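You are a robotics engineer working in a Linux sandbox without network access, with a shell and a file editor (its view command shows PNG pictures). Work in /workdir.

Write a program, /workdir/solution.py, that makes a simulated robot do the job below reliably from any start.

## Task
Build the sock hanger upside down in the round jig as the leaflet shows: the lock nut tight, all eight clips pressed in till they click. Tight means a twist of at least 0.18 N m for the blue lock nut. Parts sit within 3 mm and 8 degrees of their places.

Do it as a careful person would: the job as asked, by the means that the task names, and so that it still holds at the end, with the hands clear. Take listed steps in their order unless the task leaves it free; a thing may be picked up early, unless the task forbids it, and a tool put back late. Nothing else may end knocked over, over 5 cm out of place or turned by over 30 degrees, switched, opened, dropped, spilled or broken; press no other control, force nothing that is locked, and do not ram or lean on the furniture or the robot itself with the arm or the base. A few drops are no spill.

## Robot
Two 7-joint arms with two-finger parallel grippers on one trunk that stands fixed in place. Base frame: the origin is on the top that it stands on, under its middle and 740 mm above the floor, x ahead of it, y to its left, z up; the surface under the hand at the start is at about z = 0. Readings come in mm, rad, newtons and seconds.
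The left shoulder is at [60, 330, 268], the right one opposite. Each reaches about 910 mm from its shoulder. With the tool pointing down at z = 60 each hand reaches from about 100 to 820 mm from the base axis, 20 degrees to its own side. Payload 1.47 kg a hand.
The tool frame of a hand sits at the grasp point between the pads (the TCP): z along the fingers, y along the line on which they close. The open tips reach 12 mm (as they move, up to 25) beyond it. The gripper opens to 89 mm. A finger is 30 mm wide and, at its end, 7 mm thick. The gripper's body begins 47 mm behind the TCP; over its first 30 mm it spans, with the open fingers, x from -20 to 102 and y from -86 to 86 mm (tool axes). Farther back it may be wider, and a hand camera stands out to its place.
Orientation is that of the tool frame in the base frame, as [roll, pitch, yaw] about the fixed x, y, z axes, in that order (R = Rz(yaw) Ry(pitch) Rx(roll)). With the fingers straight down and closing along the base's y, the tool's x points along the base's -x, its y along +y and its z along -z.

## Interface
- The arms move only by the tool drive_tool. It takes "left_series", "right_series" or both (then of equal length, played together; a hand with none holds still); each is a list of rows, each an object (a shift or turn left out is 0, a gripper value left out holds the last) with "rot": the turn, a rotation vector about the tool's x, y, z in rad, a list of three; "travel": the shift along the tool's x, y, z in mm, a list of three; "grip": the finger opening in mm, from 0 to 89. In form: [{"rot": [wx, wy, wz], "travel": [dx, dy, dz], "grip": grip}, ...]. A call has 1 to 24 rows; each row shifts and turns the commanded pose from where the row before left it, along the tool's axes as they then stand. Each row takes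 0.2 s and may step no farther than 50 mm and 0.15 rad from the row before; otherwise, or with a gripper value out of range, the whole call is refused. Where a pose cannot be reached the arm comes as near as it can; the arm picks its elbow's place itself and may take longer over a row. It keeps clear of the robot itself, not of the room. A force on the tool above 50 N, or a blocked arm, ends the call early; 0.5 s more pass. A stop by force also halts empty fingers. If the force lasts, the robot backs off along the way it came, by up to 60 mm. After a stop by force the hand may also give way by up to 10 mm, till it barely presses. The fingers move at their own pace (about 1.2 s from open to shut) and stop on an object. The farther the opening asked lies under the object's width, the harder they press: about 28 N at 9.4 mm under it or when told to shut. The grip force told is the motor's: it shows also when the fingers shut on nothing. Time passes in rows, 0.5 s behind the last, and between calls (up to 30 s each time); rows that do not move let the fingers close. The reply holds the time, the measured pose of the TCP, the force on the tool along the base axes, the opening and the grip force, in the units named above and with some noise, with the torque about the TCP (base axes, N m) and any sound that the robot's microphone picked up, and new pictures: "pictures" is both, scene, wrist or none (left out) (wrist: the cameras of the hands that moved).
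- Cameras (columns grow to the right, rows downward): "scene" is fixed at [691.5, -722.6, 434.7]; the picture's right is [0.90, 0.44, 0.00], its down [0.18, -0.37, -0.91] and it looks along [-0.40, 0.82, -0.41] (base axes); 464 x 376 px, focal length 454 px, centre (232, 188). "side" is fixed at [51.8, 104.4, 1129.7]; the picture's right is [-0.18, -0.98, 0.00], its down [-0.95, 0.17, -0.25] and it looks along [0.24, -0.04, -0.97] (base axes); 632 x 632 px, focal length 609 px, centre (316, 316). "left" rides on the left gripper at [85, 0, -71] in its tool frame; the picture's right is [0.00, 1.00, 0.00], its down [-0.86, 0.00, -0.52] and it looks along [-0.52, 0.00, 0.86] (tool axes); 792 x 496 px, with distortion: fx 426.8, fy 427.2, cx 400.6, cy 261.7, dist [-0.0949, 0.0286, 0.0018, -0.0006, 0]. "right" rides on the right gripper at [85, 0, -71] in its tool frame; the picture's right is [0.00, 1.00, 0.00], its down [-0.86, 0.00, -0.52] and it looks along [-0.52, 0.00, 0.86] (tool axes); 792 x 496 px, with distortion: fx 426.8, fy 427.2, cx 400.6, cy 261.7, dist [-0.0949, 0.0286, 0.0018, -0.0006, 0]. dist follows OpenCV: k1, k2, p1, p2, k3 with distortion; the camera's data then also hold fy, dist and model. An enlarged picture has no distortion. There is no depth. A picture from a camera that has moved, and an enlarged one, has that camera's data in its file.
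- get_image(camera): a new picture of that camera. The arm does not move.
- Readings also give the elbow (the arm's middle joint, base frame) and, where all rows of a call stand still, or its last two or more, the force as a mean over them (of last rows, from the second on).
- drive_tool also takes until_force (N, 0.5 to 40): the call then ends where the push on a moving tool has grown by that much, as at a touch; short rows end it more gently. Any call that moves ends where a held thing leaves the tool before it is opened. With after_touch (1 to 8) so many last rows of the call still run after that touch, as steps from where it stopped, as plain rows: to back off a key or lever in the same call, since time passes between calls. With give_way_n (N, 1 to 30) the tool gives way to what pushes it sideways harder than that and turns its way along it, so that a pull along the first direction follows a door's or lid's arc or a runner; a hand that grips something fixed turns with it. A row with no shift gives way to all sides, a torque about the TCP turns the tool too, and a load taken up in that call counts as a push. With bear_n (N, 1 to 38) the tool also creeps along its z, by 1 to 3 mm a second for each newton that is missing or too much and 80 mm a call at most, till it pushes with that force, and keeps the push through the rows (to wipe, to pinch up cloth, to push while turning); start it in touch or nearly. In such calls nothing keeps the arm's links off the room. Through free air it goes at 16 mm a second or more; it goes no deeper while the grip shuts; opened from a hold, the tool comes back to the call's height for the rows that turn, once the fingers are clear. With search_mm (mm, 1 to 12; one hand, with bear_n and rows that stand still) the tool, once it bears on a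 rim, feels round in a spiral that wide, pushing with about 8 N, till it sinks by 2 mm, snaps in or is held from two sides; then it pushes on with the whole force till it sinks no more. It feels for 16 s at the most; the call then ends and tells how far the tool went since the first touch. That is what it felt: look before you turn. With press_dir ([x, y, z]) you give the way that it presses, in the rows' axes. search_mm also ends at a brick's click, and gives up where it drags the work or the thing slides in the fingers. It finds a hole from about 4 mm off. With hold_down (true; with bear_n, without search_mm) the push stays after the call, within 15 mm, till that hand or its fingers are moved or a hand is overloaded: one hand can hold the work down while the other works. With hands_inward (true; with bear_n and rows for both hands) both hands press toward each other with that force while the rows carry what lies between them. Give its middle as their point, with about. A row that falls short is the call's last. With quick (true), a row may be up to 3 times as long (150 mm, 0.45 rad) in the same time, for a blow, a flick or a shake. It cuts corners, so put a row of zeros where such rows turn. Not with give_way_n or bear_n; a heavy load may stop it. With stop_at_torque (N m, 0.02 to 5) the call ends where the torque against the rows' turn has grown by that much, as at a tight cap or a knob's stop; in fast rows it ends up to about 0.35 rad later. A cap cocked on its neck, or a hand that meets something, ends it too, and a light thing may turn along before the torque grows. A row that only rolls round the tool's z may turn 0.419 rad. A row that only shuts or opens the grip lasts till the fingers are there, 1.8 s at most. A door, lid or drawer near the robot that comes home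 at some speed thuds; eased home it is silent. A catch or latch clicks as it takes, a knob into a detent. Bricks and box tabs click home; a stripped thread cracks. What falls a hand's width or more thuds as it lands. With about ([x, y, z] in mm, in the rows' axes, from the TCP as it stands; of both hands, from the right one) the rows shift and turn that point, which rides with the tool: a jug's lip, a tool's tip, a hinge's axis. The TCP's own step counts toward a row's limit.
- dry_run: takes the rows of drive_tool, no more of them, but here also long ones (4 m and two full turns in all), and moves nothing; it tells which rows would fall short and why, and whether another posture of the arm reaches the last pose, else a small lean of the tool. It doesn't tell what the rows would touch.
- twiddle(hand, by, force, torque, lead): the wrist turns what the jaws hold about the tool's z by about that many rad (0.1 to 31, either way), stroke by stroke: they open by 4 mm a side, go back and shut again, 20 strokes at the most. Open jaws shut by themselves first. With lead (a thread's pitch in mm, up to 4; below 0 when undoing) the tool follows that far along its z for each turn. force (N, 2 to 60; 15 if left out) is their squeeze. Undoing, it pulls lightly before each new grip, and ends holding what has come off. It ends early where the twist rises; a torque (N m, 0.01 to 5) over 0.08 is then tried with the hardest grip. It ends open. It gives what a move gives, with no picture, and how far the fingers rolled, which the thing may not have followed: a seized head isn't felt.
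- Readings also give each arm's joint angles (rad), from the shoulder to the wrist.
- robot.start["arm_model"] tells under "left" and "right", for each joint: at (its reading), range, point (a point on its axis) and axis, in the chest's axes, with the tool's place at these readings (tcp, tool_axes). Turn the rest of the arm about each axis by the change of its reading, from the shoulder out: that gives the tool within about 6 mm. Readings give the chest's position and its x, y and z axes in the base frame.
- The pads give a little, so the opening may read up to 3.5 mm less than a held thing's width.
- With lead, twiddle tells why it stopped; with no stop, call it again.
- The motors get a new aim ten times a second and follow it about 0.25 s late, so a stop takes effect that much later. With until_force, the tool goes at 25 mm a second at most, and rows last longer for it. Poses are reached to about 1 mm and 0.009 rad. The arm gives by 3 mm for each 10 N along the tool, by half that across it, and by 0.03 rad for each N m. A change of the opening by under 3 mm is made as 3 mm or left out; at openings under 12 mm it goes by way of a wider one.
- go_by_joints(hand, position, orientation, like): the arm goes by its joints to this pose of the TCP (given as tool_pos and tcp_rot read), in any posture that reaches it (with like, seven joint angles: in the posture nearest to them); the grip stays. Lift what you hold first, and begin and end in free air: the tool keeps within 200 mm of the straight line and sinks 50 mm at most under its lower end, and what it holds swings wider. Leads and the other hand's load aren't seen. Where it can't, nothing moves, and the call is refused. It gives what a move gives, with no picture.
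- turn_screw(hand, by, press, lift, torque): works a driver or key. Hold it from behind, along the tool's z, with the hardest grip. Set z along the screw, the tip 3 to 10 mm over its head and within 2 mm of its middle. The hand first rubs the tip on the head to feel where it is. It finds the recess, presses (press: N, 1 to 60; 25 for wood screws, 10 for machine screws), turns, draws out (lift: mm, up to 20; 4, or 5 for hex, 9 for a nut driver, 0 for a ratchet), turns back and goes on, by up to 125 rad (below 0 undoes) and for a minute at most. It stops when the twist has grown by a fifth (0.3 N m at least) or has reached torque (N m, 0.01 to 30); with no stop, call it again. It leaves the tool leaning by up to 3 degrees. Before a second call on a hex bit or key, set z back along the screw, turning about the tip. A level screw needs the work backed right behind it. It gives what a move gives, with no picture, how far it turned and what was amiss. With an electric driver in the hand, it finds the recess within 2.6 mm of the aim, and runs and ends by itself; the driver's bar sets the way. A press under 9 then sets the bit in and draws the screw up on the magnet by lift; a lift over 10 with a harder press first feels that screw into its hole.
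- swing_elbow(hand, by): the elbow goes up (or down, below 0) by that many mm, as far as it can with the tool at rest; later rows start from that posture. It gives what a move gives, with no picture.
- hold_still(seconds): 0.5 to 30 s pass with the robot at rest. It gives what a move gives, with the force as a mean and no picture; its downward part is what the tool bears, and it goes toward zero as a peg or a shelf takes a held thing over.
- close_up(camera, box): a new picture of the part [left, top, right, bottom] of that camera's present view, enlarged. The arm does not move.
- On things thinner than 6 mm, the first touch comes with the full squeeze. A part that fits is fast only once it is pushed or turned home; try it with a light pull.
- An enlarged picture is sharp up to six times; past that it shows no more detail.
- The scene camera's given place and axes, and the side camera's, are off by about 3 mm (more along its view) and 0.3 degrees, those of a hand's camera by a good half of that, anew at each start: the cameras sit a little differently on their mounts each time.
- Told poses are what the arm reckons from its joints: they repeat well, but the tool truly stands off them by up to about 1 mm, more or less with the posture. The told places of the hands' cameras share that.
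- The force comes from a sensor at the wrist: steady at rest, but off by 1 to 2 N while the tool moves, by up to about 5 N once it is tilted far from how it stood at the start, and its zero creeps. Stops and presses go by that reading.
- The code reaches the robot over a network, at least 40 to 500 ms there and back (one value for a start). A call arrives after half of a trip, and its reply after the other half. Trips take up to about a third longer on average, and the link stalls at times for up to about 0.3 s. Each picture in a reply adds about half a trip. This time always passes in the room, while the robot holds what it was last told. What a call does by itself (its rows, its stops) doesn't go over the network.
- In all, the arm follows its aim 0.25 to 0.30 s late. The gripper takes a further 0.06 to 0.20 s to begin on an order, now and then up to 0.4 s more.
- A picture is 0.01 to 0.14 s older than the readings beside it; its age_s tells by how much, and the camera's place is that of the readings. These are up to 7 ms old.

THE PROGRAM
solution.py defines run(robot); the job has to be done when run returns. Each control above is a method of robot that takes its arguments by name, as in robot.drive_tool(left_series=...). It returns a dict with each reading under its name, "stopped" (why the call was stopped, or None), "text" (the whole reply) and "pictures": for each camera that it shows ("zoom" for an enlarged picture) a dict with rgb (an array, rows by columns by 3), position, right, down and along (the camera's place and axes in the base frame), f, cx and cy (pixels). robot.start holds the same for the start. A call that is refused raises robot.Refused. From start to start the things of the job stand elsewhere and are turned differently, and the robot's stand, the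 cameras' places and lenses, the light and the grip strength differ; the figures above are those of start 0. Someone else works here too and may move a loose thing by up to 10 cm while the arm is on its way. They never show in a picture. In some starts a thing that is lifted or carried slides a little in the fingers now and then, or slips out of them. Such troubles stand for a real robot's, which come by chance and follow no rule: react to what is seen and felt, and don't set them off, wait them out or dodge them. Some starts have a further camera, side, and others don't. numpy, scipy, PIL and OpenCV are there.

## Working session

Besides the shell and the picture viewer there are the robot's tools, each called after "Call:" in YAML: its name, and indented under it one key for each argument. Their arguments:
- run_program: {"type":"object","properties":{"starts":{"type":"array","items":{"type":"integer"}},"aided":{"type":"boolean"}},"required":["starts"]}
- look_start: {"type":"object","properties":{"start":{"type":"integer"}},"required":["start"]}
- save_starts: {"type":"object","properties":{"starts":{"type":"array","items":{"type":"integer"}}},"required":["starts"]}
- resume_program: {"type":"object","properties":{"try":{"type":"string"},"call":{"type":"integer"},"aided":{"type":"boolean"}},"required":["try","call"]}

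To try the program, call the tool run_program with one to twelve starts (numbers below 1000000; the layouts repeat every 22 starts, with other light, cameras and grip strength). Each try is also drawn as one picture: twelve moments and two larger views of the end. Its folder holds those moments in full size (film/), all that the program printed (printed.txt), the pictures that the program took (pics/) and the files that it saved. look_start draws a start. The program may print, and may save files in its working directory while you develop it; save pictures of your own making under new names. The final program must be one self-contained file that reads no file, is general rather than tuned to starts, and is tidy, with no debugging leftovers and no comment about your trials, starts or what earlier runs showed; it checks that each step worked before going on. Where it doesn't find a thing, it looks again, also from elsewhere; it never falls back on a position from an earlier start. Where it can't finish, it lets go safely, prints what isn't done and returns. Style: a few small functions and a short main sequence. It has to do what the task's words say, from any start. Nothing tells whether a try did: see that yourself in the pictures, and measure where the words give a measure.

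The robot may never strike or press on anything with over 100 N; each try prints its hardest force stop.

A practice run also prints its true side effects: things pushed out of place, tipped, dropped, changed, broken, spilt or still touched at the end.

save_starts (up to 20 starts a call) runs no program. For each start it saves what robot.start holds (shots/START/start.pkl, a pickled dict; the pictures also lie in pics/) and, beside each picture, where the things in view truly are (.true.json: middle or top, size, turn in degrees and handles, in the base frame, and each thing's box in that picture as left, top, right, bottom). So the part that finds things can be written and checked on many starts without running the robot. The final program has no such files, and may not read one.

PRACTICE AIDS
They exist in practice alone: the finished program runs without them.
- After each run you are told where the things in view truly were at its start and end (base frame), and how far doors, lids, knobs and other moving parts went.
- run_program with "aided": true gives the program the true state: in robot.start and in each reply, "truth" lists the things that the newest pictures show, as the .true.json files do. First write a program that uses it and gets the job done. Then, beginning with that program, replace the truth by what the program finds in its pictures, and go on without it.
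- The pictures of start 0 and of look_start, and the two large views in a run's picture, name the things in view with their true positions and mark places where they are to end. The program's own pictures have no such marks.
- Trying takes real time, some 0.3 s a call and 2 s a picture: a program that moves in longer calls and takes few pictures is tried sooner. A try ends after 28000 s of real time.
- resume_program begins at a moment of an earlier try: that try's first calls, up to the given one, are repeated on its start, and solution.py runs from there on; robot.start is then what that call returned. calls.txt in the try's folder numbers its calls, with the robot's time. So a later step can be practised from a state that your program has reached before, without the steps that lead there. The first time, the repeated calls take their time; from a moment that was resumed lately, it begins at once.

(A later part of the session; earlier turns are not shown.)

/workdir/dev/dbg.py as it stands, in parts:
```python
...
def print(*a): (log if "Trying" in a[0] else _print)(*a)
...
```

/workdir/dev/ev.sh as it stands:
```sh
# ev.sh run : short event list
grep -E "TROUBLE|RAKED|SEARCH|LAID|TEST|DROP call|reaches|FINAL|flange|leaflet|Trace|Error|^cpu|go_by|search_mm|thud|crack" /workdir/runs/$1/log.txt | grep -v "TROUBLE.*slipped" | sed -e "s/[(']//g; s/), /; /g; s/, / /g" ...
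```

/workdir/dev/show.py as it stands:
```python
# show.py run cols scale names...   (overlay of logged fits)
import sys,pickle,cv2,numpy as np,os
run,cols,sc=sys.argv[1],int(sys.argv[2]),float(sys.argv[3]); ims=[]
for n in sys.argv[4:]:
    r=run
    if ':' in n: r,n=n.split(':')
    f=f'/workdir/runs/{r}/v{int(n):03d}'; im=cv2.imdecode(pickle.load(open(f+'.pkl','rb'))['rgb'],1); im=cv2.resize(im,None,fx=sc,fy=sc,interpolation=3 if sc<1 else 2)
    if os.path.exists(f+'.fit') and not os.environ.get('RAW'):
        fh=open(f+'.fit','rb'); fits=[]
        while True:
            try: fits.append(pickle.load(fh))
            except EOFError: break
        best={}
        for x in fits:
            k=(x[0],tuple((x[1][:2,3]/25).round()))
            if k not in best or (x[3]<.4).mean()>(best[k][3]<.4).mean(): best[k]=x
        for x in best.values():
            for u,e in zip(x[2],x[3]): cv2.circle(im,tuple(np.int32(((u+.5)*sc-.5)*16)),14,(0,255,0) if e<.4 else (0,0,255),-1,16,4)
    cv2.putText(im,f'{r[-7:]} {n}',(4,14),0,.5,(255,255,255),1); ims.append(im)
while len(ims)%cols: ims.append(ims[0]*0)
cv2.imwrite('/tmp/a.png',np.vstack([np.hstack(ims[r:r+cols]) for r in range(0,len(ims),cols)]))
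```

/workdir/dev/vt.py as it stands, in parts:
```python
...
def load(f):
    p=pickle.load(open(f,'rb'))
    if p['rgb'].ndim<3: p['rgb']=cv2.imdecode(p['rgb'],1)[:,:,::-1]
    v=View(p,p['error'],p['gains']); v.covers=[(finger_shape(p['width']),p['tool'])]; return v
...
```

Call:
run_program:
  starts: [4,14,5,18,31,38]

```text
start 4: the program ran to its end; ended at 1286 s after 676 calls; force stops 0; side effects: none; picture: runs/026_start4/film.png
truly, at the start (base frame, mm): white hanger hook middle [460.0, -225.0, 50.0], turned -85.0 degrees; grey pinned hub middle [492.0, -349.0, 9.0], turned -104.0 degrees; long teal arm middle [137.0, 177.0, 8.0], turned -120.0 degrees; short orange arm middle [161.0, 335.0, 8.0], turned -110.0 degrees; long teal arm middle [268.0, 112.0, 8.0], turned -99.0 degrees; short orange arm middle [282.0, 368.0, 8.0], turned -113.0 degrees; long teal arm middle [335.0, 143.0, 8.0], turned -105.0 degrees; short orange arm middle [341.0, 308.0, 8.0], turned -88.0 degrees; long teal arm middle [415.0, 204.0, 8.0], turned -65.0 degrees; short orange arm middle [497.0, 255.0, 8.0], turned -104.0 degrees; yellow swivel clip middle [244.0, -245.0, 31.0], turned -108.0 degrees; yellow swivel clip middle [229.0, -289.0, 31.0], turned -108.0 degrees; yellow swivel clip middle [215.0, -332.0, 31.0], turned -108.0 degrees; yellow swivel clip middle [201.0, -376.0, 31.0], turned -108.0 degrees; yellow swivel clip middle [291.0, -261.0, 31.0], turned -108.0 degrees; yellow swivel clip middle [277.0, -304.0, 31.0], turned -108.0 degrees
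truly, at the end (base frame, mm): white hanger hook middle [365.0, -51.0, 50.0], turned -92.0 degrees; grey pinned hub middle [365.0, -50.0, 71.0], turned -2.0 degrees; long teal arm middle [440.0, -50.0, 80.0], turned 1.0 degrees; short orange arm middle [299.0, -81.0, 66.0], turned -162.0 degrees; long teal arm middle [365.0, 25.0, 80.0], turned 91.0 degrees; short orange arm middle [325.0, -9.0, 80.0], turned 135.0 degrees; long teal arm middle [289.0, -49.0, 80.0], turned -180.0 degrees; short orange arm middle [406.0, -10.0, 80.0], turned 46.0 degrees; long teal arm middle [365.0, -126.0, 80.0], turned -89.0 degrees; short orange arm middle [406.0, -90.0, 80.0], turned -44.0 degrees; yellow swivel clip middle [244.0, -245.0, 31.0], turned -108.0 degrees; yellow swivel clip middle [229.0, -289.0, 31.0], turned -108.0 degrees; yellow swivel clip middle [254.0, -144.0, 7.0], turned -134.0 degrees; yellow swivel clip middle [365.0, 77.0, 102.0], turned -89.0 degrees; yellow swivel clip middle [291.0, -261.0, 31.0], turned -108.0 degrees; yellow swivel clip middle [277.0, -304.0, 31.0], turned -108.0 degrees
Not done: the clip could not be fitted; 7 x clip not fitted.

start 14: the program ran to its end; ended at 1167 s after 657 calls; force stops 0; side effects: none; picture: runs/026_start14/film.png
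truly, at the start (base frame, mm): white hanger hook middle [518.0, -84.0, 50.0], turned -100.0 degrees; grey pinned hub middle [356.0, -171.0, 9.0], turned -68.0 degrees; long teal arm middle [170.0, 321.0, 8.0], turned -111.0 degrees; short orange arm middle [136.0, 452.0, 8.0], turned -102.0 degrees; long teal arm middle [243.0, 414.0, 8.0], turned -101.0 degrees; short orange arm middle [248.0, 564.0, 8.0], turned -99.0 degrees; long teal arm middle [320.0, 339.0, 8.0], turned -105.0 degrees; short orange arm middle [442.0, 552.0, 8.0], turned -98.0 degrees; long teal arm middle [416.0, 331.0, 8.0], turned -71.0 degrees; short orange arm middle [372.0, 569.0, 8.0], turned -68.0 degrees; yellow swivel clip middle [170.0, -50.0, 31.0], turned -103.0 degrees; yellow swivel clip middle [160.0, -95.0, 31.0], turned -103.0 degrees; yellow swivel clip middle [150.0, -140.0, 31.0], turned -103.0 degrees; yellow swivel clip middle [140.0, -185.0, 31.0], turned -103.0 degrees; yellow swivel clip middle [219.0, -61.0, 31.0], turned -103.0 degrees; yellow swivel clip middle [209.0, -106.0, 31.0], turned -103.0 degrees
truly, at the end (base frame, mm): white hanger hook middle [365.0, 149.0, 50.0], turned -91.0 degrees; grey pinned hub middle [366.0, 149.0, 71.0], turned -1.0 degrees; long teal arm middle [365.0, 74.0, 80.0], turned -90.0 degrees; short orange arm middle [325.0, 190.0, 80.0], turned 134.0 degrees; long teal arm middle [365.0, 224.0, 80.0], turned 90.0 degrees; short orange arm middle [324.0, 109.0, 80.0], turned -135.0 degrees; long teal arm middle [290.0, 150.0, 80.0], turned 180.0 degrees; short orange arm middle [406.0, 109.0, 80.0], turned -44.0 degrees; long teal arm middle [442.0, 150.0, 80.0], turned 1.0 degrees; short orange arm middle [405.0, 190.0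, 80.0], turned 47.0 degrees; yellow swivel clip middle [237.0, 150.0, 102.0], turned -1.0 degrees; yellow swivel clip middle [431.0, 85.0, 102.0], turned -46.0 degrees; yellow swivel clip middle [300.0, 85.0, 102.0], turned -138.0 degrees; yellow swivel clip middle [366.0, 21.0, 102.0], turned -90.0 degrees; yellow swivel clip middle [494.0, 151.0, 102.0], turned -180.0 degrees; yellow swivel clip middle [365.0, 277.0, 102.0], turned -89.0 degrees
The sock hanger is built.

start 5: the program ran to its end; ended at 1124 s after 640 calls; force stops 0; side effects: none; picture: runs/026_start5/film.png
truly, at the start (base frame, mm): white hanger hook middle [393.0, -132.0, 50.0], turned -89.0 degrees; grey pinned hub middle [400.0, -263.0, 9.0], turned -97.0 degrees; long teal arm middle [175.0, 187.0, 8.0], turned -115.0 degrees; short orange arm middle [189.0, 356.0, 8.0], turned -90.0 degrees; long teal arm middle [246.0, 253.0, 8.0], turned -92.0 degrees; short orange arm middle [217.0, 477.0, 8.0], turned -66.0 degrees; long teal arm middle [296.0, 314.0, 8.0], turned -86.0 degrees; short orange arm middle [297.0, 463.0, 8.0], turned -91.0 degrees; long teal arm middle [347.0, 315.0, 8.0], turned -88.0 degrees; short orange arm middle [361.0, 441.0, 8.0], turned -81.0 degrees; yellow swivel clip middle [240.0, -138.0, 31.0], turned -128.0 degrees; yellow swivel clip middle [212.0, -175.0, 31.0], turned -128.0 degrees; yellow swivel clip middle [184.0, -211.0, 31.0], turned -128.0 degrees; yellow swivel clip middle [156.0, -247.0, 31.0], turned -128.0 degrees; yellow swivel clip middle [279.0, -168.0, 31.0], turned -128.0 degrees; yellow swivel clip middle [251.0, -205.0, 31.0], turned -128.0 degrees
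truly, at the end (base frame, mm): white hanger hook middle [315.0, 49.0, 50.0], turned -92.0 degrees; grey pinned hub middle [315.0, 49.0, 71.0], turned 88.0 degrees; long teal arm middle [315.0, 124.0, 80.0], turned 91.0 degrees; short orange arm middle [274.0, 9.0, 80.0], turned -134.0 degrees; long teal arm middle [240.0, 50.0, 80.0], turned -180.0 degrees; short orange arm middle [356.0, 9.0, 80.0], turned -43.0 degrees; long teal arm middle [315.0, -27.0, 80.0], turned -89.0 degrees; short orange arm middle [355.0, 90.0, 80.0], turned 47.0 degrees; long teal arm middle [390.0, 49.0, 80.0], turned 1.0 degrees; short orange arm middle [275.0, 90.0, 80.0], turned 135.0 degrees; yellow swivel clip middle [315.0, -79.0, 102.0], turned -91.0 degrees; yellow swivel clip middle [250.0, 114.0, 102.0], turned -45.0 degrees; yellow swivel clip middle [381.0, -15.0, 102.0], turned 136.0 degrees; yellow swivel clip middle [314.0, 177.0, 102.0], turned -90.0 degrees; yellow swivel clip middle [442.0, 50.0, 102.0], turned 179.0 degrees; yellow swivel clip middle [187.0, 49.0, 102.0], turned 0.0 degrees
The sock hanger is built.

start 18: the program ran to its end; ended at 1233 s after 647 calls; force stops 0; side effects: none; picture: runs/026_start18/film.png
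truly, at the start (base frame, mm): white hanger hook middle [424.0, -133.0, 50.0], turned -107.0 degrees; grey pinned hub middle [487.0, -242.0, 9.0], turned -127.0 degrees; long teal arm middle [189.0, 295.0, 8.0], turned -126.0 degrees; short orange arm middle [190.0, 423.0, 8.0], turned -108.0 degrees; long teal arm middle [288.0, 298.0, 8.0], turned -81.0 degrees; short orange arm middle [278.0, 428.0, 8.0], turned -108.0 degrees; long teal arm middle [349.0, 261.0, 8.0], turned -89.0 degrees; short orange arm middle [346.0, 465.0, 8.0], turned -92.0 degrees; long teal arm middle [411.0, 239.0, 8.0], turned -100.0 degrees; short orange arm middle [402.0, 421.0, 8.0], turned -91.0 degrees; yellow swivel clip middle [219.0, -208.0, 31.0], turned -76.0 degrees; yellow swivel clip middle [230.0, -252.0, 31.0], turned -76.0 degrees; yellow swivel clip middle [241.0, -297.0, 31.0], turned -76.0 degrees; yellow swivel clip middle [252.0, -342.0, 31.0], turned -76.0 degrees; yellow swivel clip middle [267.0, -196.0, 31.0], turned -76.0 degrees; yellow swivel clip middle [278.0, -240.0, 31.0], turned -76.0 degrees
truly, at the end (base frame, mm): white hanger hook middle [365.0, 49.0, 50.0], turned -91.0 degrees; grey pinned hub middle [365.0, 49.0, 71.0], turned 87.0 degrees; long teal arm middle [365.0, 125.0, 80.0], turned 91.0 degrees; short orange arm middle [325.0, 91.0, 80.0], turned 134.0 degrees; long teal arm middle [289.0, 50.0, 80.0], turned 180.0 degrees; short orange arm middle [405.0, 90.0, 80.0], turned 48.0 degrees; long teal arm middle [365.0, -26.0, 80.0], turned -89.0 degrees; short orange arm middle [324.0, 10.0, 80.0], turned -135.0 degrees; long teal arm middle [440.0, 49.0, 80.0], turned 2.0 degrees; short orange arm middle [405.0, 9.0, 80.0], turned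 -43.0 degrees; yellow swivel clip middle [492.0, 51.0, 102.0], turned -1.0 degrees; yellow swivel clip middle [237.0, 51.0, 102.0], turned 1.0 degrees; yellow swivel clip middle [364.0, 177.0, 102.0], turned -90.0 degrees; yellow swivel clip middle [366.0, -78.0, 102.0], turned -90.0 degrees; yellow swivel clip middle [431.0, -14.0, 102.0], turned 135.0 degrees; yellow swivel clip middle [428.0, 115.0, 102.0], turned -133.0 degrees
The sock hanger is built.

start 31: the program ran to its end; ended at 1504 s after 730 calls; force stops 0; side effects: none; picture: runs/026_start31/film.png
truly, at the start (base frame, mm): white hanger hook middle [567.0, -81.0, 50.0], turned -71.0 degrees; grey pinned hub middle [463.0, -218.0, 9.0], turned -118.0 degrees; long teal arm middle [175.0, 352.0, 8.0], turned -88.0 degrees; short orange arm middle [118.0, 497.0, 8.0], turned -127.0 degrees; long teal arm middle [253.0, 364.0, 8.0], turned -89.0 degrees; short orange arm middle [425.0, 433.0, 8.0], turned -87.0 degrees; long teal arm middle [320.0, 331.0, 8.0], turned -85.0 degrees; short orange arm middle [227.0, 510.0, 8.0], turned -114.0 degrees; long teal arm middle [380.0, 375.0, 8.0], turned -99.0 degrees; short orange arm middle [448.0, 545.0, 8.0], turned -81.0 degrees; yellow swivel clip middle [280.0, -51.0, 31.0], turned -116.0 degrees; yellow swivel clip middle [260.0, -93.0, 31.0], turned -116.0 degrees; yellow swivel clip middle [240.0, -134.0, 31.0], turned -116.0 degrees; yellow swivel clip middle [220.0, -176.0, 31.0], turned -116.0 degrees; yellow swivel clip middle [325.0, -73.0, 31.0], turned -116.0 degrees; yellow swivel clip middle [305.0, -115.0, 31.0], turned -116.0 degrees
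truly, at the end (base frame, mm): white hanger hook middle [365.0, 149.0, 50.0], turned -92.0 degrees; grey pinned hub middle [365.0, 149.0, 71.0], turned -92.0 degrees; long teal arm middle [440.0, 149.0, 80.0], turned 1.0 degrees; short orange arm middle [325.0, 190.0, 80.0], turned 135.0 degrees; long teal arm middle [365.0, 224.0, 80.0], turned 91.0 degrees; short orange arm middle [323.0, 109.0, 80.0], turned -135.0 degrees; long teal arm middle [290.0, 150.0, 80.0], turned 180.0 degrees; short orange arm middle [405.0, 189.0, 80.0], turned 48.0 degrees; long teal arm middle [364.0, 73.0, 80.0], turned -89.0 degrees; short orange arm middle [406.0, 109.0, 80.0], turned -43.0 degrees; yellow swivel clip middle [365.0, 21.0, 102.0], turned -91.0 degrees; yellow swivel clip middle [431.0, 85.0, 102.0], turned 136.0 degrees; yellow swivel clip middle [428.0, 215.0, 102.0], turned -134.0 degrees; yellow swivel clip middle [365.0, 277.0, 102.0], turned -90.0 degrees; yellow swivel clip middle [493.0, 150.0, 102.0], turned -178.0 degrees; yellow swivel clip middle [237.0, 150.0, 102.0], turned -1.0 degrees
The sock hanger is built.

start 38: the program ran to its end; ended at 1251 s after 691 calls; force stops 0; side effects: none; picture: runs/026_start38/film.png
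truly, at the start (base frame, mm): white hanger hook middle [479.0, -135.0, 50.0], turned -98.0 degrees; grey pinned hub middle [504.0, -315.0, 9.0], turned -100.0 degrees; long teal arm middle [164.0, 273.0, 8.0], turned -122.0 degrees; short orange arm middle [137.0, 415.0, 8.0], turned -101.0 degrees; long teal arm middle [242.0, 204.0, 8.0], turned -80.0 degrees; short orange arm middle [260.0, 348.0, 8.0], turned -80.0 degrees; long teal arm middle [315.0, 249.0, 8.0], turned -76.0 degrees; short orange arm middle [268.0, 468.0, 8.0], turned -118.0 degrees; long teal arm middle [385.0, 278.0, 8.0], turned -101.0 degrees; short orange arm middle [378.0, 423.0, 8.0], turned -125.0 degrees; yellow swivel clip middle [318.0, -178.0, 31.0], turned -94.0 degrees; yellow swivel clip middle [314.0, -224.0, 31.0], turned -94.0 degrees; yellow swivel clip middle [311.0, -269.0, 31.0], turned -94.0 degrees; yellow swivel clip middle [308.0, -315.0, 31.0], turned -94.0 degrees; yellow swivel clip middle [368.0, -181.0, 31.0], turned -94.0 degrees; yellow swivel clip middle [364.0, -227.0, 31.0], turned -94.0 degrees
truly, at the end (base frame, mm): white hanger hook middle [365.0, 49.0, 50.0], turned -92.0 degrees; grey pinned hub middle [365.0, 49.0, 71.0], turned -4.0 degrees; long teal arm middle [440.0, 49.0, 80.0], turned 2.0 degrees; short orange arm middle [323.0, 10.0, 80.0], turned -134.0 degrees; long teal arm middle [366.0, 125.0, 80.0], turned 91.0 degrees; short orange arm middle [405.0, 90.0, 80.0], turned 48.0 degrees; long teal arm middle [290.0, 51.0, 80.0], turned -180.0 degrees; short orange arm middle [325.0, 90.0, 80.0], turned 135.0 degrees; long teal arm middle [364.0, -26.0, 80.0], turned -89.0 degrees; short orange arm middle [405.0, 9.0, 80.0], turned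 -41.0 degrees; yellow swivel clip middle [431.0, -14.0, 102.0], turned 135.0 degrees; yellow swivel clip middle [428.0, 115.0, 102.0], turned -133.0 degrees; yellow swivel clip middle [300.0, -15.0, 102.0], turned -136.0 degrees; yellow swivel clip middle [492.0, 51.0, 102.0], turned 0.0 degrees; yellow swivel clip middle [365.0, -78.0, 102.0], turned -92.0 degrees; yellow swivel clip middle [237.0, 50.0, 102.0], turned -1.0 degrees
The sock hanger is built.
```

```bash
cd /workdir; for s in 14 5 18 31 38; do echo == $s; sh dev/ev.sh 026_start$s 200 | grep -v -E "leaflet|reaches"; done; echo == 4; grep -n -E "TROUBLE|SEARCH|LAID|DROP call|FINAL|flange|go_by|search_mm|thud|crack|BUILT|^plan|height" runs/026_start4/log.txt | cut -c1-170 | sed -n 18,90p
```

```text
== 14
  . l 202.0 go_by 0 {position: [330.0 450.0 280.0] like: [-0.4182243295792293 -0.65 0.0 2.4 0.0 1.35 -0.41822432957922917] orientation: [3.141592653589793 0.0 0.0]} [330.3 449.8 279.7] F [ 0.3 -0.7  0
flange 84.33 18
FINAL [0.65 -1.3 -0.5; 0.58 -2.4 -0.7; 0.69 -0.4 -1.5; 0.71 -1.5 0.9; 0.66 -0.4 0.5; 0.47 -0.8 -1.9; 0.76 -1.5 -0.4; 0.73 -0.3 0.4; 0.64 -0.4 -1.9)]
FINAL [0.66 -0.6 -0.3; 0.62 -1.5 -0.6; 0.7 0.1 -0.9; 0.55 -0.8 1.0; 0.64 0.5 1.1; 0.55 -0.3 -1.5; 0.73 -0.6 0.1; 0.72 0.3 0.5; 0.65 0.6 -1.7)]
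cpu 42.19
== 5
  . l 311.8 go_by 0 {position: [330.0 450.0 280.0] like: [-0.4182243295792293 -0.65 0.0 2.4 0.0 1.35 -0.41822432957922917] orientation: [3.141592653589793 0.0 0.0]} [330.2 450.1 279.4] F [ 0.4  0.  -0
flange 84.1 18
FINAL [0.67 -1.1 0.3; 0.65 -0.8 1.0; 0.63 -1.3 0.5; 0.62 -0.8 -1.4; 0.68 0.2 1.3; 0.61 -0.5 0.4; 0.5 -0.9 0.6; 0.69 -2.2 -0.2; 0.77 -0.3 0.1)]
cpu 38.68
== 18
flange 83.74 18
FINAL [0.7 -1.8 0.3; 0.71 -1.5 0.1; 0.68 0.9 0.8; 0.62 -2.0 0.2; 0.57 0.7 0.1; 0.6 -0.1 -1.2; 0.61 -0.5 1.7; 0.54 -1.0 1.3; 0.53 -0.9 -1.1)]
FINAL [0.69 -0.8 0.3; 0.73 -0.4 0.5; 0.69 0.9 1.0; 0.6 -1.0 -0.2; 0.62 0.8 -0.1; 0.65 0.7 -0.9; 0.6 0.2 1.2; 0.59 -0.2 1.1; 0.52 0.1 -1.2)]
cpu 46.61
== 31
  DROP call 171 338.7 [423.4 441.7 139.4] ] heard: thud stopped in row 4 left hand): the held thing left the tool; the commanded pose is now the measured one
SEARCH v032 4 orange [423.4 441.7 139.4] score 0.9 at [425.08 432.54   7.43] tilt 0 cpu 1.66
LAID [360. 440.   0.] lean 32
SEARCH v049 4 teal [360. 440.   0.] score 0.96 at [359.42 438.68   7.46] tilt 0 cpu 1.74
  . l 603.7 go_by 0 {position: [330.0 450.0 280.0] like: [-0.4182243295792293 -0.65 0.0 2.4 0.0 1.35 -0.41822432957922917] orientation: [3.141592653589793 0.0 0.0]} [329.7 450.1 280.1] F [-0.1 -0.1 -0
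flange 83.86 19
  . r 1007.7 go_by 0 {position: [330.0 -450.0 280.0] like: [-0.41822432957922895 -0.65 0.0 2.4 0.0 1.35 -0.41822432957922917] orientation: [3.141592653589793 0.0 0.0]} [ 330.3 -449.7  280.1] F [-0.5 -
TROUBLE the right hand fell short
LAID [ 400. -200.    0.] lean 8
SEARCH v059 4 CLIP [ 400. -200.    0.] score 0.81 at [ 399.3  -201.31   25.84] tilt 0 cpu 0.93
FINAL [0.64 -1.2 0.0; 0.66 -1.6 0.4; 0.53 -0.8 -0.6; 0.62 -0.1 1.6; 0.54 -0.9 0.9; 0.6 -0.2 -1.0; 0.52 -0.2 -0.2; 0.57 -1.4 -0.4; 0.78 0.3 0.3)]
cpu 50.92
== 38
LAID [320. 400.   0.] lean 36
SEARCH v044 4 teal [320. 400.   0.] score 0.91 at [319.45 400.98   7.56] tilt 1 cpu 3.25
  . l 481.2 go_by 0 {position: [330.0 450.0 280.0] like: [-0.4182243295792293 -0.65 0.0 2.4 0.0 1.35 -0.41822432957922917] orientation: [3.141592653589793 0.0 0.0]} [329.8 450.3 280.3] F [ 0.4  0.4 -0
flange 84.11 19
FINAL [0.73 -1.5 0.2; 0.74 -1.3 1.0; 0.7 -1.7 0.7; 0.7 0.0 1.9; 0.72 -1.2 -0.2; 0.51 0.2 -1.5; 0.78 -0.9 0.8; 0.58 -1.5 -0.2; 0.55 0.5 0.3)]
FINAL [0.71 -0.8 0.1; 0.76 -0.4 0.3; 0.69 -0.8 0.8; 0.67 0.5 1.4; 0.77 -0.2 -0.5; 0.51 0.5 -1.3; 0.76 0.3 0.8; 0.63 -0.9 -0.1; 0.56 0.7 0.1)]
cpu 48.28
== 4
121:height 0.1
125:BUILT orange arm [14.68 -16.30 72.00 | -0.00 -0.01 -44.04]
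126:plan orange arm [497. 254.   8.] 1 lean 8 -> 8 cpu 0.82
139:height 0.37
143:BUILT orange arm [-16.20 -15.77 72.00 | 0.01 0.00 -135.03]
144:plan teal arm [135. 176.   8.] 3 None cpu 0.06
145:plan teal arm [335. 142.   7.] 3 lean 0 -> 0 cpu 1.15
157:height -0.54
161:BUILT teal arm [0.17 20.89 71.99 | 0.01 -0.01 90.45]
162:plan teal arm [135. 176.   8.] 2 None cpu 0.06
163:plan teal arm [415. 203.   8.] 2 lean 0 -> 0 cpu 1.08
175:height -0.81
179:BUILT teal arm [-22.06 -0.78 72.01 | -0.02 0.00 179.66]
180:plan teal arm [135. 176.   8.] 1 None cpu 0.08
181:plan teal arm [135. 176.   8.] 0 lean 24 -> table cpu 0.49
188:LAID [360. 240.   0.] lean 24
193:SEARCH v043 4 teal [360. 240.   0.] score 0.93 at [365.56 244.14   8.24] tilt 1 cpu 1.89
194:plan teal arm [366. 244.   8.] 1 lean 1 -> 0 cpu 0.44
207:height 0.35
211:BUILT teal arm [0.33 -22.08 72.01 | 0.01 0.01 -90.13]
212:plan lock nut [500. 164.  11.] 12 lean 0 -> 0 cpu 3.23
227:height 8.7
286:flange 83.77 18
290:BUILT lock nut [-0.29 -0.27 80.00 | 0.00 0.01 -178.37]
291:plan clip [ 201. -376.   31.] 16 lean 24 -> 24 cpu 0.21
310:height 1.01
320:BUILT clip [127.24 0.43 87.01 | 0.00 -0.00 0.55]
321:plan clip [ 215. -333.   31.] 14 lean 16 -> 16 cpu 0.28
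339:height -4.45
348:TROUBLE the clip stands in its socket but has not clicked
354:SEARCH v057 4 CLIP [ 301.32 -114.65   87.09] score 0.82 at [ 297.4  -121.06   97.29] tilt 1 cpu 1.1
355:plan clip [ 297. -121.   97.] 14 lean 1 -> 0 cpu 1.2
365:height -4.93
374:TROUBLE the clip stands in its socket but has not clicked
380:SEARCH v062 4 CLIP [ 301.32 -114.65   87.09] score 0.82 at [ 296.14 -119.9    97.21] tilt 0 cpu 2.42
381:plan clip [ 296. -120.   97.] 14 lean 0 -> 0 cpu 1.75
390:height -5.03
399:TROUBLE the clip stands in its socket but has not clicked
405:SEARCH v067 4 CLIP [ 301.32 -114.65   87.09] score 0.81 at [ 296.32 -119.82   97.75] tilt 0 cpu 1.92
406:plan clip [ 296. -120.   98.] 14 lean 0 -> 0 cpu 1.64
415:height -4.52
424:TROUBLE the clip stands in its socket but has not clicked
430:SEARCH v072 4 CLIP [ 301.32 -114.65   87.09] score 0.84 at [ 297.02 -119.42   97.27] tilt 0 cpu 1.23
431:plan clip [ 297. -119.   97.] 14 lean 0 -> 0 cpu 1.35
441:height -4.93
450:TROUBLE the clip stands in its socket but has not clicked
456:SEARCH v077 4 CLIP [ 301.32 -114.65   87.09] score 0.69 at [ 254.56 -144.13    6.44] tilt 95 cpu 3.59
457:plan clip [ 255. -144.    6.] 84 None cpu 0.03
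458:plan clip [ 255. -144.    6.] 0 None cpu 0.03
459:plan clip [ 255. -144.    6.] 0 None cpu 0.11
460:TROUBLE the clip lies where it can't be taken
466:SEARCH v081 4 CLIP [ 254.56 -144.13    6.44] score 0.75 at [ 254.54 -144.81    6.88] tilt 95 cpu 2.93
467:plan clip [ 255. -145.    7.] 84 None cpu 0.05
468:plan clip [ 255. -145.    7.] 0 None cpu 0.05
469:plan clip [ 255. -145.    7.] 0 None cpu 0.18
470:TROUBLE the clip lies where it can't be taken
476:SEARCH v085 4 CLIP [ 254.54 -144.81    6.88] score 0.69 at [ 254.62 -144.83    6.93] tilt 95 cpu 2.61
477:plan clip [ 255. -145.    7.] 84 None cpu 0.05
478:  . r 1283.2 go_by 0 {'position': [330.0, -450.0, 280.0], 'like': [-0.41822432957922895, -0.65, 0.0, 2.4, 0.0, 1.35, -0.41822432957922917], 'orientation': [3.14159265
479:plan clip [ 255. -145.    7.] 84 None cpu 0.06
480:plan clip [ 255. -145.    7.] 0 None cpu 0.07
481:plan clip [ 255. -145.    7.] 0 None cpu 0.16
482:TROUBLE the clip lies where it can't be taken
484:TROUBLE the clip could not be fitted
```

```bash
cd /workdir; sed -n '321,348p' runs/026_start4/log.txt | cut -c1-210; echo; grep -n -E "TROUBLE|LAID|SEARCH|BUILT|^plan|survey" runs/026_start4/log.txt | sed -n 1,18p | cut -c1-260; grep -n "^look" runs/026_start4/log.txt | sed -n '24,56p' | cut -c1-60 | awk '{printf "%s %s %s; ", $1,$2,$4}'
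```

```text
plan clip [ 215. -333.   31.] 14 lean 16 -> 16 cpu 0.28
look v055 right 884.5 [ 235.3 -338.7  105.2] hd -16 J [-0.  -0.7 -0.1  3.  -0.   1.1  0.2]
   fit inspect CLIP 0.51 n78 d [-0.09 -0.12 0.04 | 0.01 -0.01 -17.65]
   fit inspect CLIP 0.72 n79 d [0.44 -0.21 -0.01 | -0.00 0.02 44.71]
   fit inspect CLIP 0.70 n76 d [0.50 -0.59 -0.04 | 0.00 0.02 19.38]
   fit inspect CLIP 0.72 n79 d [0.16 -0.45 -0.01 | 0.00 0.01 -0.26]
   fit inspect CLIP 0.72 n79 d [-0.03 -0.48 -0.01 | 0.01 0.01 -22.71]
   fit inspect CLIP 0.75 n79 d [-0.14 -0.36 0.00 | 0.01 0.01 -45.11]
   fit inspect CLIP 0.58 n78 d [-0.04 -0.37 0.03 | -0.00 0.00 18.24]
   fit inspect CLIP 0.51 n81 d [-0.28 -0.16 0.03 | 0.00 0.00 -0.28]
  . r 889.8 drive 7 {'until_force': 4} [ 222.2 -334.6   57.1] F [0.6 0.4 0.6] T [-0.08  0.08  0.03] w 24.8 J3 -0.1 
  . r 891.3 drive 1 {} [ 222.4 -334.8   57.3] F [0.8 0.6 0.7] T [-0.1   0.11  0.04] w 13.2 J3 -0.1 
look v056 right 901.1 [ 296.5 -109.4  150.6] hd 134 J [ 0.8 -0.4  0.2  2.7 -0.3  0.9 -1.3]
   fit measure_load CLIP 0.84 n50 d [-0.18 0.71 -0.00 | 0.00 -0.00 0.61]
   fit measure JIG 0.95 n196 d [0.15 -0.03 -0.00 | 0.00 0.00 0.02]
   fit measure orange 0.06 n156 d [-0.75 -8.64 -0.00 | -0.00 -0.00 7.92]
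   over [ 0.63 -0.23 11.9 ] [0.1  0.08 0.07]
  . r 906.6 drive 7 {'until_force': 4} [ 295.5 -108.9  123.9] F [1.  0.8 1.3] T [-0.07  0.16 -0.04] w 13.2 J3 0.2 
height -4.45
  . r 908.6 drive 6 {'bear_n': 12, 'give_way_n': 1.5} [ 295.8 -108.   123.8] F [ 0.5  0.9 11.7] T [-0.16  0.14 -0.05] w 13.2 J3 0.2 
  . r 910.5 drive 6 {'bear_n': 18, 'give_way_n': 1.5} [ 295.8 -108.   123.8] F [ 1.2 -0.3 17.6] T [-0.24  0.04 -0.04] w 13.2 J3 0.2 
  . r 912.5 drive 6 {'bear_n': 24, 'give_way_n': 1.5} [ 295.8 -107.9  123.8] F [ 1.1  1.  22.6] T [-0.18  0.03 -0.04] w 13.2 J3 0.2 
  . r 914.4 drive 6 {'bear_n': 30, 'give_way_n': 1.5} [ 295.5 -107.6  123.7] F [ 1.3  0.6 28.2] T [-0.23  0.02 -0.04] w 13.2 J3 0.2 
  . r 916.4 drive 6 {'bear_n': 34, 'give_way_n': 1.5} [ 295.3 -107.5  123.7] F [ 2.  -0.3 34.4] T [-0.34 -0.04 -0.04] w 13.2 J3 0.2 
  . r 918.4 drive 6 {'bear_n': 38, 'give_way_n': 1.5} [ 295.3 -107.5  123.7] F [ 0.5 -0.4 38.7] T [-0.35  0.02 -0.05] w 13.2 J3 0.2 
  . r 920.3 drive 6 {'bear_n': 1, 'give_way_n': 1} [ 291.8 -115.5  123.6] F [0.7 0.9 0.8] T [-0.16  0.11 -0.04] w 13.2 J3 0.2 
  . r 922.3 drive 6 {'bear_n': 1, 'give_way_n': 1} [ 291.9 -115.2  123.6] F [0.4 0.5 2.7] T [-0.18  0.1  -0.04] w 13.2 J3 0.2 
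TROUBLE the clip stands in its socket but has not clicked

11:survey [('hook', 461.0, -225.0, 95), ('clip', 277.0, -305.0, 73), ('clip', 291.0, -261.0, 72), ('clip', 201.0, -376.0, 75), ('clip', 243.0, -245.0, 75), ('clip', 263.0, -348.0, 73), ('clip', 230.0, -289.0, 73), ('clip', 248.0, -392.0, 75), ('clip', 215.0, -
12:plan hook [ 461. -225.   51.] 2 lean 0 -> 0 cpu 0.14
29:BUILT hook [0.88 -0.21 58.00 | 0.00 0.00 0.11]
30:plan hub [ 492. -349.    8.] 4 lean 0 -> 0 cpu 0.9
46:BUILT hub [-0.40 -0.06 62.00 | -0.00 -0.01 -0.10]
54:survey [('orange arm', 281.0, 367.0, -113), ('lock nut', 500.0, 164.0, 2), ('orange arm', 160.0, 335.0, -110), ('orange arm', 341.0, 308.0, -88), ('teal arm', 135.0, 176.0, -120), ('teal arm', 335.0, 142.0, -105), ('teal arm', 415.0, 203.0, -65), ('orange a
55:plan teal arm [135. 176.   8.] 4 None cpu 0.07
56:plan teal arm [267. 111.   8.] 4 lean 0 -> 0 cpu 1.2
72:BUILT teal arm [20.54 -0.14 71.99 | -0.00 -0.01 0.36]
73:plan orange arm [160. 335.   8.] 4 lean 32 -> 32 cpu 0.06
89:BUILT orange arm [-15.63 14.30 72.00 | 0.00 0.00 134.53]
90:plan orange arm [281. 367.   8.] 3 lean 0 -> 0 cpu 0.98
107:BUILT orange arm [15.15 14.32 72.00 | 0.00 -0.01 45.31]
108:plan orange arm [341. 308.   8.] 2 lean 0 -> 0 cpu 1.29
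125:BUILT orange arm [14.68 -16.30 72.00 | -0.00 -0.01 -44.04]
126:plan orange arm [497. 254.   8.] 1 lean 8 -> 8 cpu 0.82
143:BUILT orange arm [-16.20 -15.77 72.00 | 0.01 0.00 -135.03]
144:plan teal arm [135. 176.   8.] 3 None cpu 0.06
74:look v024 208.4; 79:look v025 226.9; 86:look v026 238.1; 91:look v027 252.6; 96:look v028 268.8; 104:look v029 279.7; 109:look v030 291.3; 114:look v031 310.3; 122:look v032 321.9; 127:look v033 331.2; 132:look v034 346.7; 140:look v035 357.4; 146:look v036 368.7; 151:look v037 384.0; 158:look v038 394.8; 164:look v039 404.7; 169:look v040 419.8; 176:look v041 430.9; 182:look v042 440.0; 189:look v043 469.5; 190:look v044 473.6; 191:look v045 477.7; 192:look v046 481.8; 197:look v047 509.2; 208:look v048 519.9; 213:look v049 529.5; 218:look v050 543.9; 287:look v051 815.7; 292:look v052 830.8; 303:look v053 849.3; 317:look v054 873.2; 322:look v055 884.5; 333:look v056 901.1; 
```

```bash
cd /workdir; sed -n '73,90p' runs/026_start4/log.txt | cut -c1-190; python3 dev/show.py 026_start4 3 0.66 25 26 28 29 31 34 47 50 56
```

```text
plan orange arm [160. 335.   8.] 4 lean 32 -> 32 cpu 0.06
look v024 left 208.4 [178.5 387.   72.7] hd -110 J [ 0.1 -0.8 -1.   3.  -0.4  1.2 -2.3]
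   fit inspect orange 0.90 n197 d [-0.53 1.13 0.21 | 0.00 -0.01 0.07]
   fit inspect orange 0.45 n201 d [-0.55 -1.17 0.07 | -0.00 0.00 0.03]
  . l 213.7 drive 7 {'until_force': 4} [170.8 361.   30.4] F [0.6 0.1 0.3] T [ 0.03  0.08 -0.06] w 18.1 J3 -1.1 
  . l 215.3 drive 1 {} [170.8 361.3  30.6] F [0.8 0.1 0.4] T [-0.01  0.08 -0.05] w 8.1 J3 -1.1 
look v025 left 226.9 [345.  -71.2 120.8] hd -135 J [ 1.2  0.3 -0.5  2.1  0.8  1.  -2.2]
   fit measure_load orange 0.83 n139 d [-0.86 0.09 0.00 | -0.00 -0.01 -0.70]
   fit measure JIG 0.99 n194 d [0.41 -0.49 -0.02 | -0.00 -0.00 0.02]
   fit measure HUB 0.00 n0 d [-0.00 0.00 0.00 | -0.00 -0.00 -0.00]
   over [-0.37  0.21  8.9 ] [ 0.17 -0.09  0.24]
  . l 232.1 drive 6 {'until_force': 4} [344.8 -71.5 102.2] F [ 0.7 -0.1  0.9] T [ 0.05  0.07 -0.06] w 8.1 J3 -0.5 stopped in row 6 (left hand): TOUCH
height -0.39
look v026 left 238.1 [361.3 -54.4 140.5] hd -135 J [ 1.2  0.3 -0.5  2.1  0.8  1.1 -2.2]
   fit measure JIG 0.99 n233 d [0.04 -0.47 0.01 | -0.00 -0.00 0.03]
   fit measure orange 0.94 n197 d [-0.74 0.50 0.00 | 0.00 0.00 0.01]
BUILT orange arm [-15.63 14.30 72.00 | 0.00 0.00 134.53]
plan orange arm [281. 367.   8.] 3 lean 0 -> 0 cpu 0.98
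```

View /tmp/a.png

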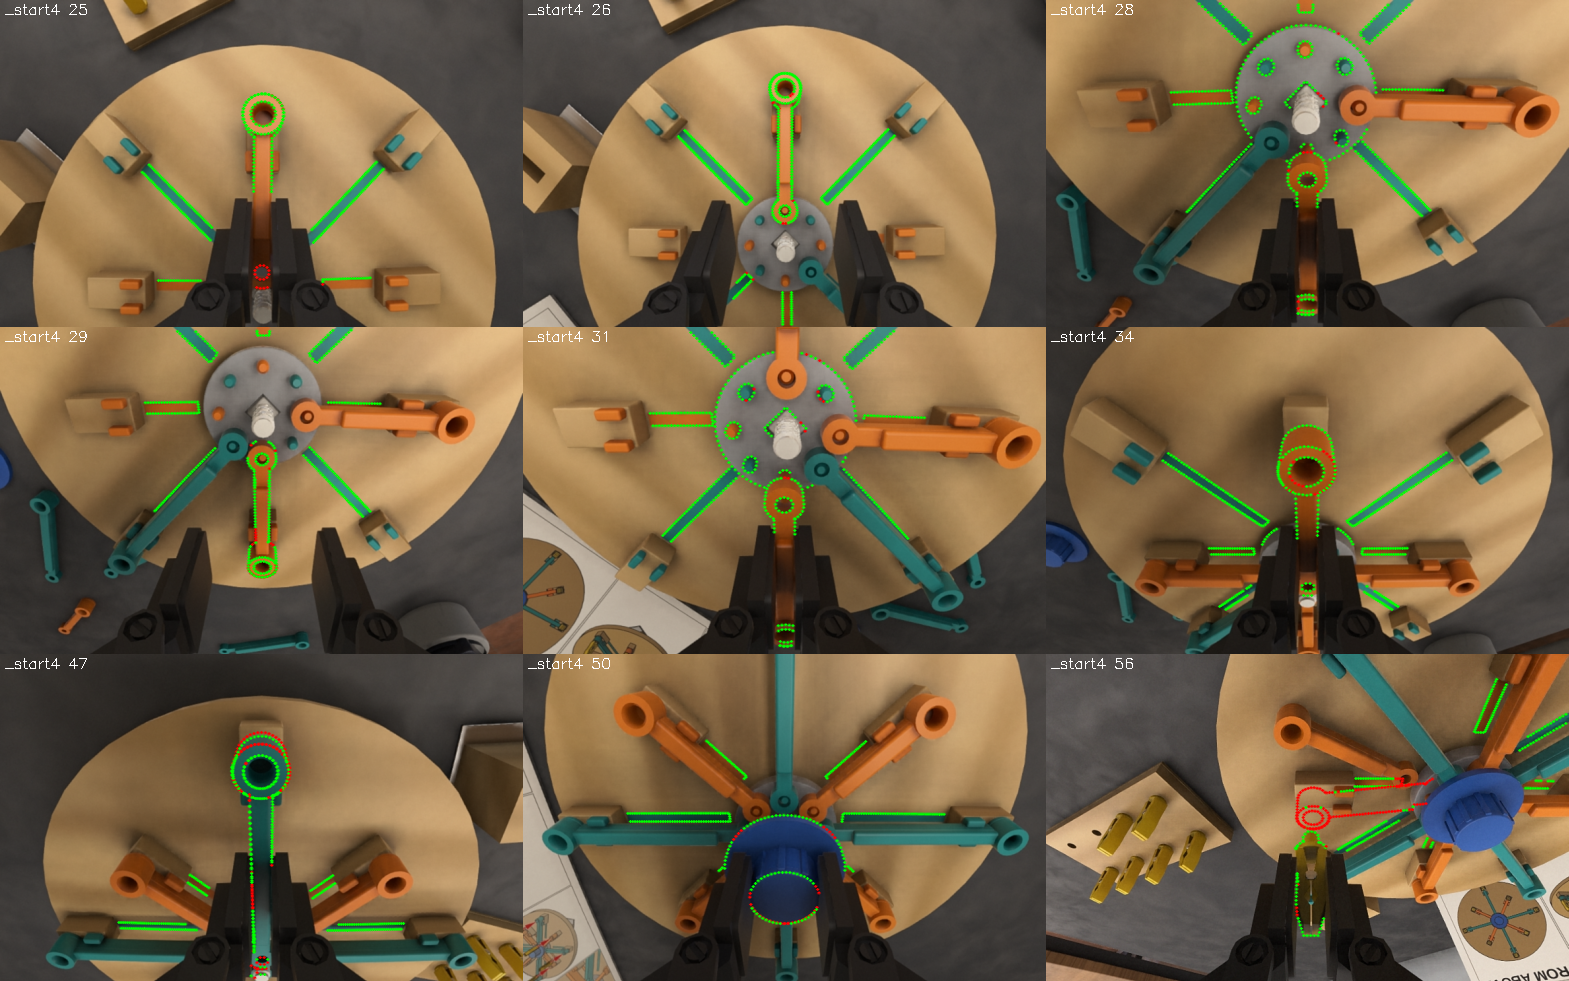

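```bash
cd /workdir; sed -n '218,290p' runs/026_start4/log.txt | grep -v "drive 1 {}" | cut -c1-150 | sed -e 's/{.*}//' -e 's/J3 [-0-9.]*//' | awk 'NR<16 || NR>42 || /heard|TOUCH/'; RAW=1 python3 dev/show.py 026_start4 3 0.66 51 53 54
```

```text
look v050 left 543.9 [365.7 -51.1 140.1] hd -90 J [ 0.7  0.2  0.2  2.1 -0.   0.9 -0.6]
   fit measure_load NUT 0.39 n116 d [1.37 -0.05 -0.01 | -0.00 0.01 -0.36]
   fit measure_load NUT 0.66 n116 d [0.19 -0.12 -1.61 | -0.00 1.04 0.04]
   fit measure_load NUT 0.66 n116 d [0.07 -0.10 4.22 | -0.00 1.03 0.01]
   fit measure_load NUT 0.66 n116 d [-1.89 -0.11 0.48 | -0.00 10.55 0.02]
   fit measure_load NUT 0.66 n116 d [2.20 -0.11 0.54 | -0.01 -8.48 0.00]
   fit measure JIG 1.00 n192 d [-0.05 0.08 -0.01 | 0.00 0.00 -0.05]
   over [-0.5  -0.08 19.1 ] [-0.32 -0.04 -0.14]
  . l 549.1 drive 10  [365.7 -49.6 121.3] F [-0.1  0.1  0. ] T [-0.04  0.07  0.01] w 28.9  stopped in row 7 (left hand): TOUCH
height 8.7
  . l 553.5 drive 11  [365.5 -49.3 120.2] F [ 0.3  0.5 -0.2] T [-0.07  0.03  0.  ] w 47.5  
  . l 562.9 twidd 0  [365.2 -49.6 119.9] F [ 0.2  0.4 -0.3] T [-0.05  0.03  0.  ] w 44.0  fingers rolled
  . l 566.5 drive 14  [364.9 -50.  120.1] F [ 0.5  0.3 -0.4] T [-0.04  0.08  0.  ] w 44.0  
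  . l 575.8 twidd 0  [365.4 -49.7 119.6] F [ 0.2  0.2 -0.1] T [-0.01  0.03  0.  ] w 44.0  fingers rolled
  . l 579.4 drive 14  [365.  -49.3 118.2] F [ 0.2  0.3 -0.4] T [-0.03  0.04  0.  ] w 44.0  
  . l 761.1 drive 14  [365.9 -50.8 112.3] F [ 0.   0.2 -0.3] T [0. 0. 0.] w 42.4  
  . l 770.5 twidd 0  [365.2 -51.  112.8] F [0.6 0.3 0. ] T [-0.04  0.08  0.  ] w 44.0  fingers rolled: 2
  . l 774.1 drive 14  [366.5 -50.  111.2] F [ 0.1  0.3 -0.1] T [-0.03  0.01  0.  ] w 44.0  
  . l 783.5 twidd 0  [365.4 -49.  110.8] F [ 0.   0.4 -0.1] T [-0.05  0.   -0.01] w 44.0  fingers rolled
  . l 787.0 drive 14  [366.1 -50.7 110.3] F [ 0.1  0.4 -0.2] T [-0.05  0.02  0.  ] w 44.0  
  . l 803.8 twidd 0  [365.5 -50.2 109.6] F [ 0.   0.3 -0.1] T [-0.04 -0.01  0.  ] w 43.5  fingers rolled
  . l 809.5 drive 8  [365.7 -50.6 107.5] F [-0.4  0.4  0.4] T [ 0.   -0.04  0.02] w 43.5  stopped in row 8 (left hand): TOUCH
flange 83.77 18
look v051 left 815.7 [365.  -49.7 155.5] hd -0 J [ 0.6  0.1  0.3  2.1 -0.1  0.9  0.9]
   fit measure JIG 1.00 n155 d [-0.06 0.19 0.02 | 0.00 0.00 -0.02]
   fit measure NUT 0.69 n155 d [0.29 0.27 0.00 | -0.00 0.00 1.63]
BUILT lock nut [-0.29 -0.27 80.00 | 0.00 0.01 -178.37]
```

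View /tmp/a.png

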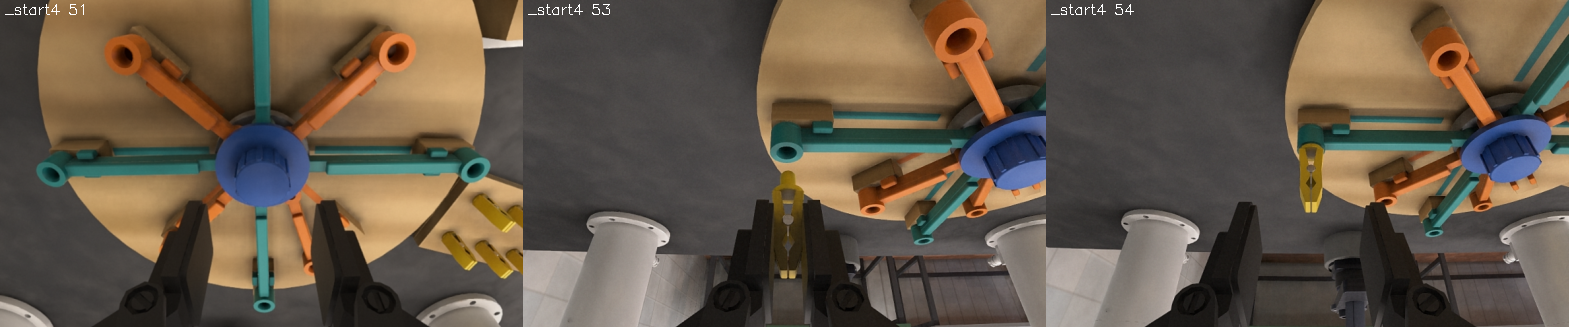

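```bash
cd /workdir; ls runs/026_start4/film runs/026_start4/pics | head -30; python3 - <<'E'
import cv2,glob,numpy as np,pickle
fs=sorted(glob.glob('/workdir/runs/026_start4/film/*.png')); print([cv2.imread(f).shape for f in fs][:14])
im=cv2.imdecode(pickle.load(open('/workdir/runs/026_start4/v050.pkl','rb'))['rgb'],1)
a=cv2.resize(im[40:320,260:680],None,fx=1.8,fy=1.8,interpolation=2)
im=cv2.imdecode(pickle.load(open('/workdir/runs/026_start4/v051.pkl','rb'))['rgb'],1)
b=cv2.resize(im[170:450,260:680],None,fx=1.8,fy=1.8,interpolation=2)
cv2.imwrite('/tmp/a.png',np.hstack([a,b]))
E
```

```text
runs/026_start4/film:
00_0s.png
01_52s.png
02_90s.png
03_145s.png
04_206s.png
05_316s.png
06_438s.png
07_641s.png
08_758s.png
09_939s.png
10_1098s.png
11_1286s.png

runs/026_start4/pics:
000_left.json
000_left.png
000_right.json
000_right.png
000_scene.json
000_scene.png
000_side.json
000_side.png
003_right.json
003_right.png
007_right.json
007_right.png
010_right.json
010_right.png
012_right.json
[(400, 640, 3), (400, 640, 3), (400, 640, 3), (400, 640, 3), (400, 640, 3), (400, 640, 3), (400, 640, 3), (400, 640, 3), (400, 640, 3), (400, 640, 3), (400, 640, 3), (400, 640, 3)]
```

View /tmp/a.png

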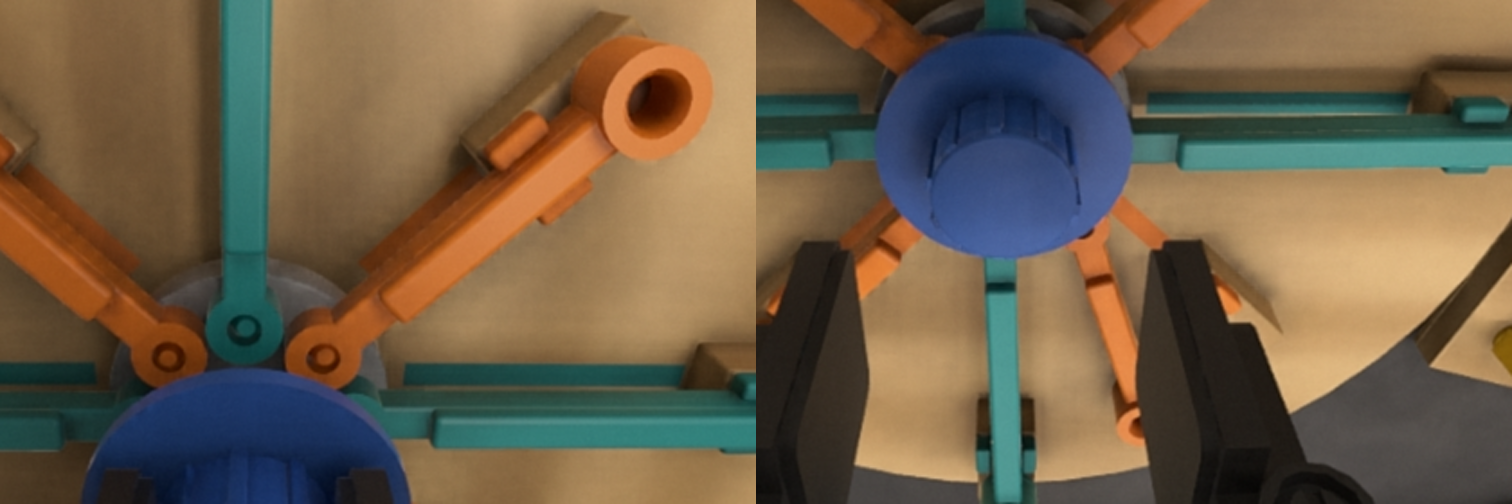

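```bash
cd /workdir; awk '{print}' runs/026_start4/calls.txt | awk -F'[ :]+' '1' | grep -n -E " (54[0-9]|55[0-9]|56[0-9]|64[0-9]|75[0-9]|80[0-9]|81[0-9])\.[0-9]" | cut -c1-110 | head -40; python3 - <<'E'
import cv2,numpy as np
ims=[cv2.resize(cv2.imread(f'/workdir/runs/026_start4/film/{n}.png')[130:330,170:450],None,fx=1.85,fy=1.85,interpolation=2) for n in ('07_641s','08_758s','09_939s')]
cv2.imwrite('/tmp/a.png',np.hstack(ims))
E
```

```text
322:322 542.0 s drive_tool
323:323 543.0 s drive_tool
324:324 543.9 s drive_tool
325:325 545.1 s drive_tool
326:326 546.0 s drive_tool
327:327 547.1 s drive_tool
328:328 549.1 s drive_tool
329:329 550.5 s drive_tool
330:330 553.5 s drive_tool
331:331 555.0 s drive_tool
332:332 562.9 s twiddle
333:333 566.5 s drive_tool
334:334 568.0 s drive_tool
350:350 640.5 s twiddle
351:351 644.1 s drive_tool
352:352 645.7 s drive_tool
377:377 757.6 s twiddle
386:386 803.8 s twiddle
387:387 807.3 s drive_tool
388:388 809.5 s drive_tool
389:389 810.5 s drive_tool
390:390 811.6 s drive_tool
391:391 813.4 s drive_tool
392:392 814.8 s drive_tool
393:393 815.7 s drive_tool
394:394 818.0 s drive_tool
```

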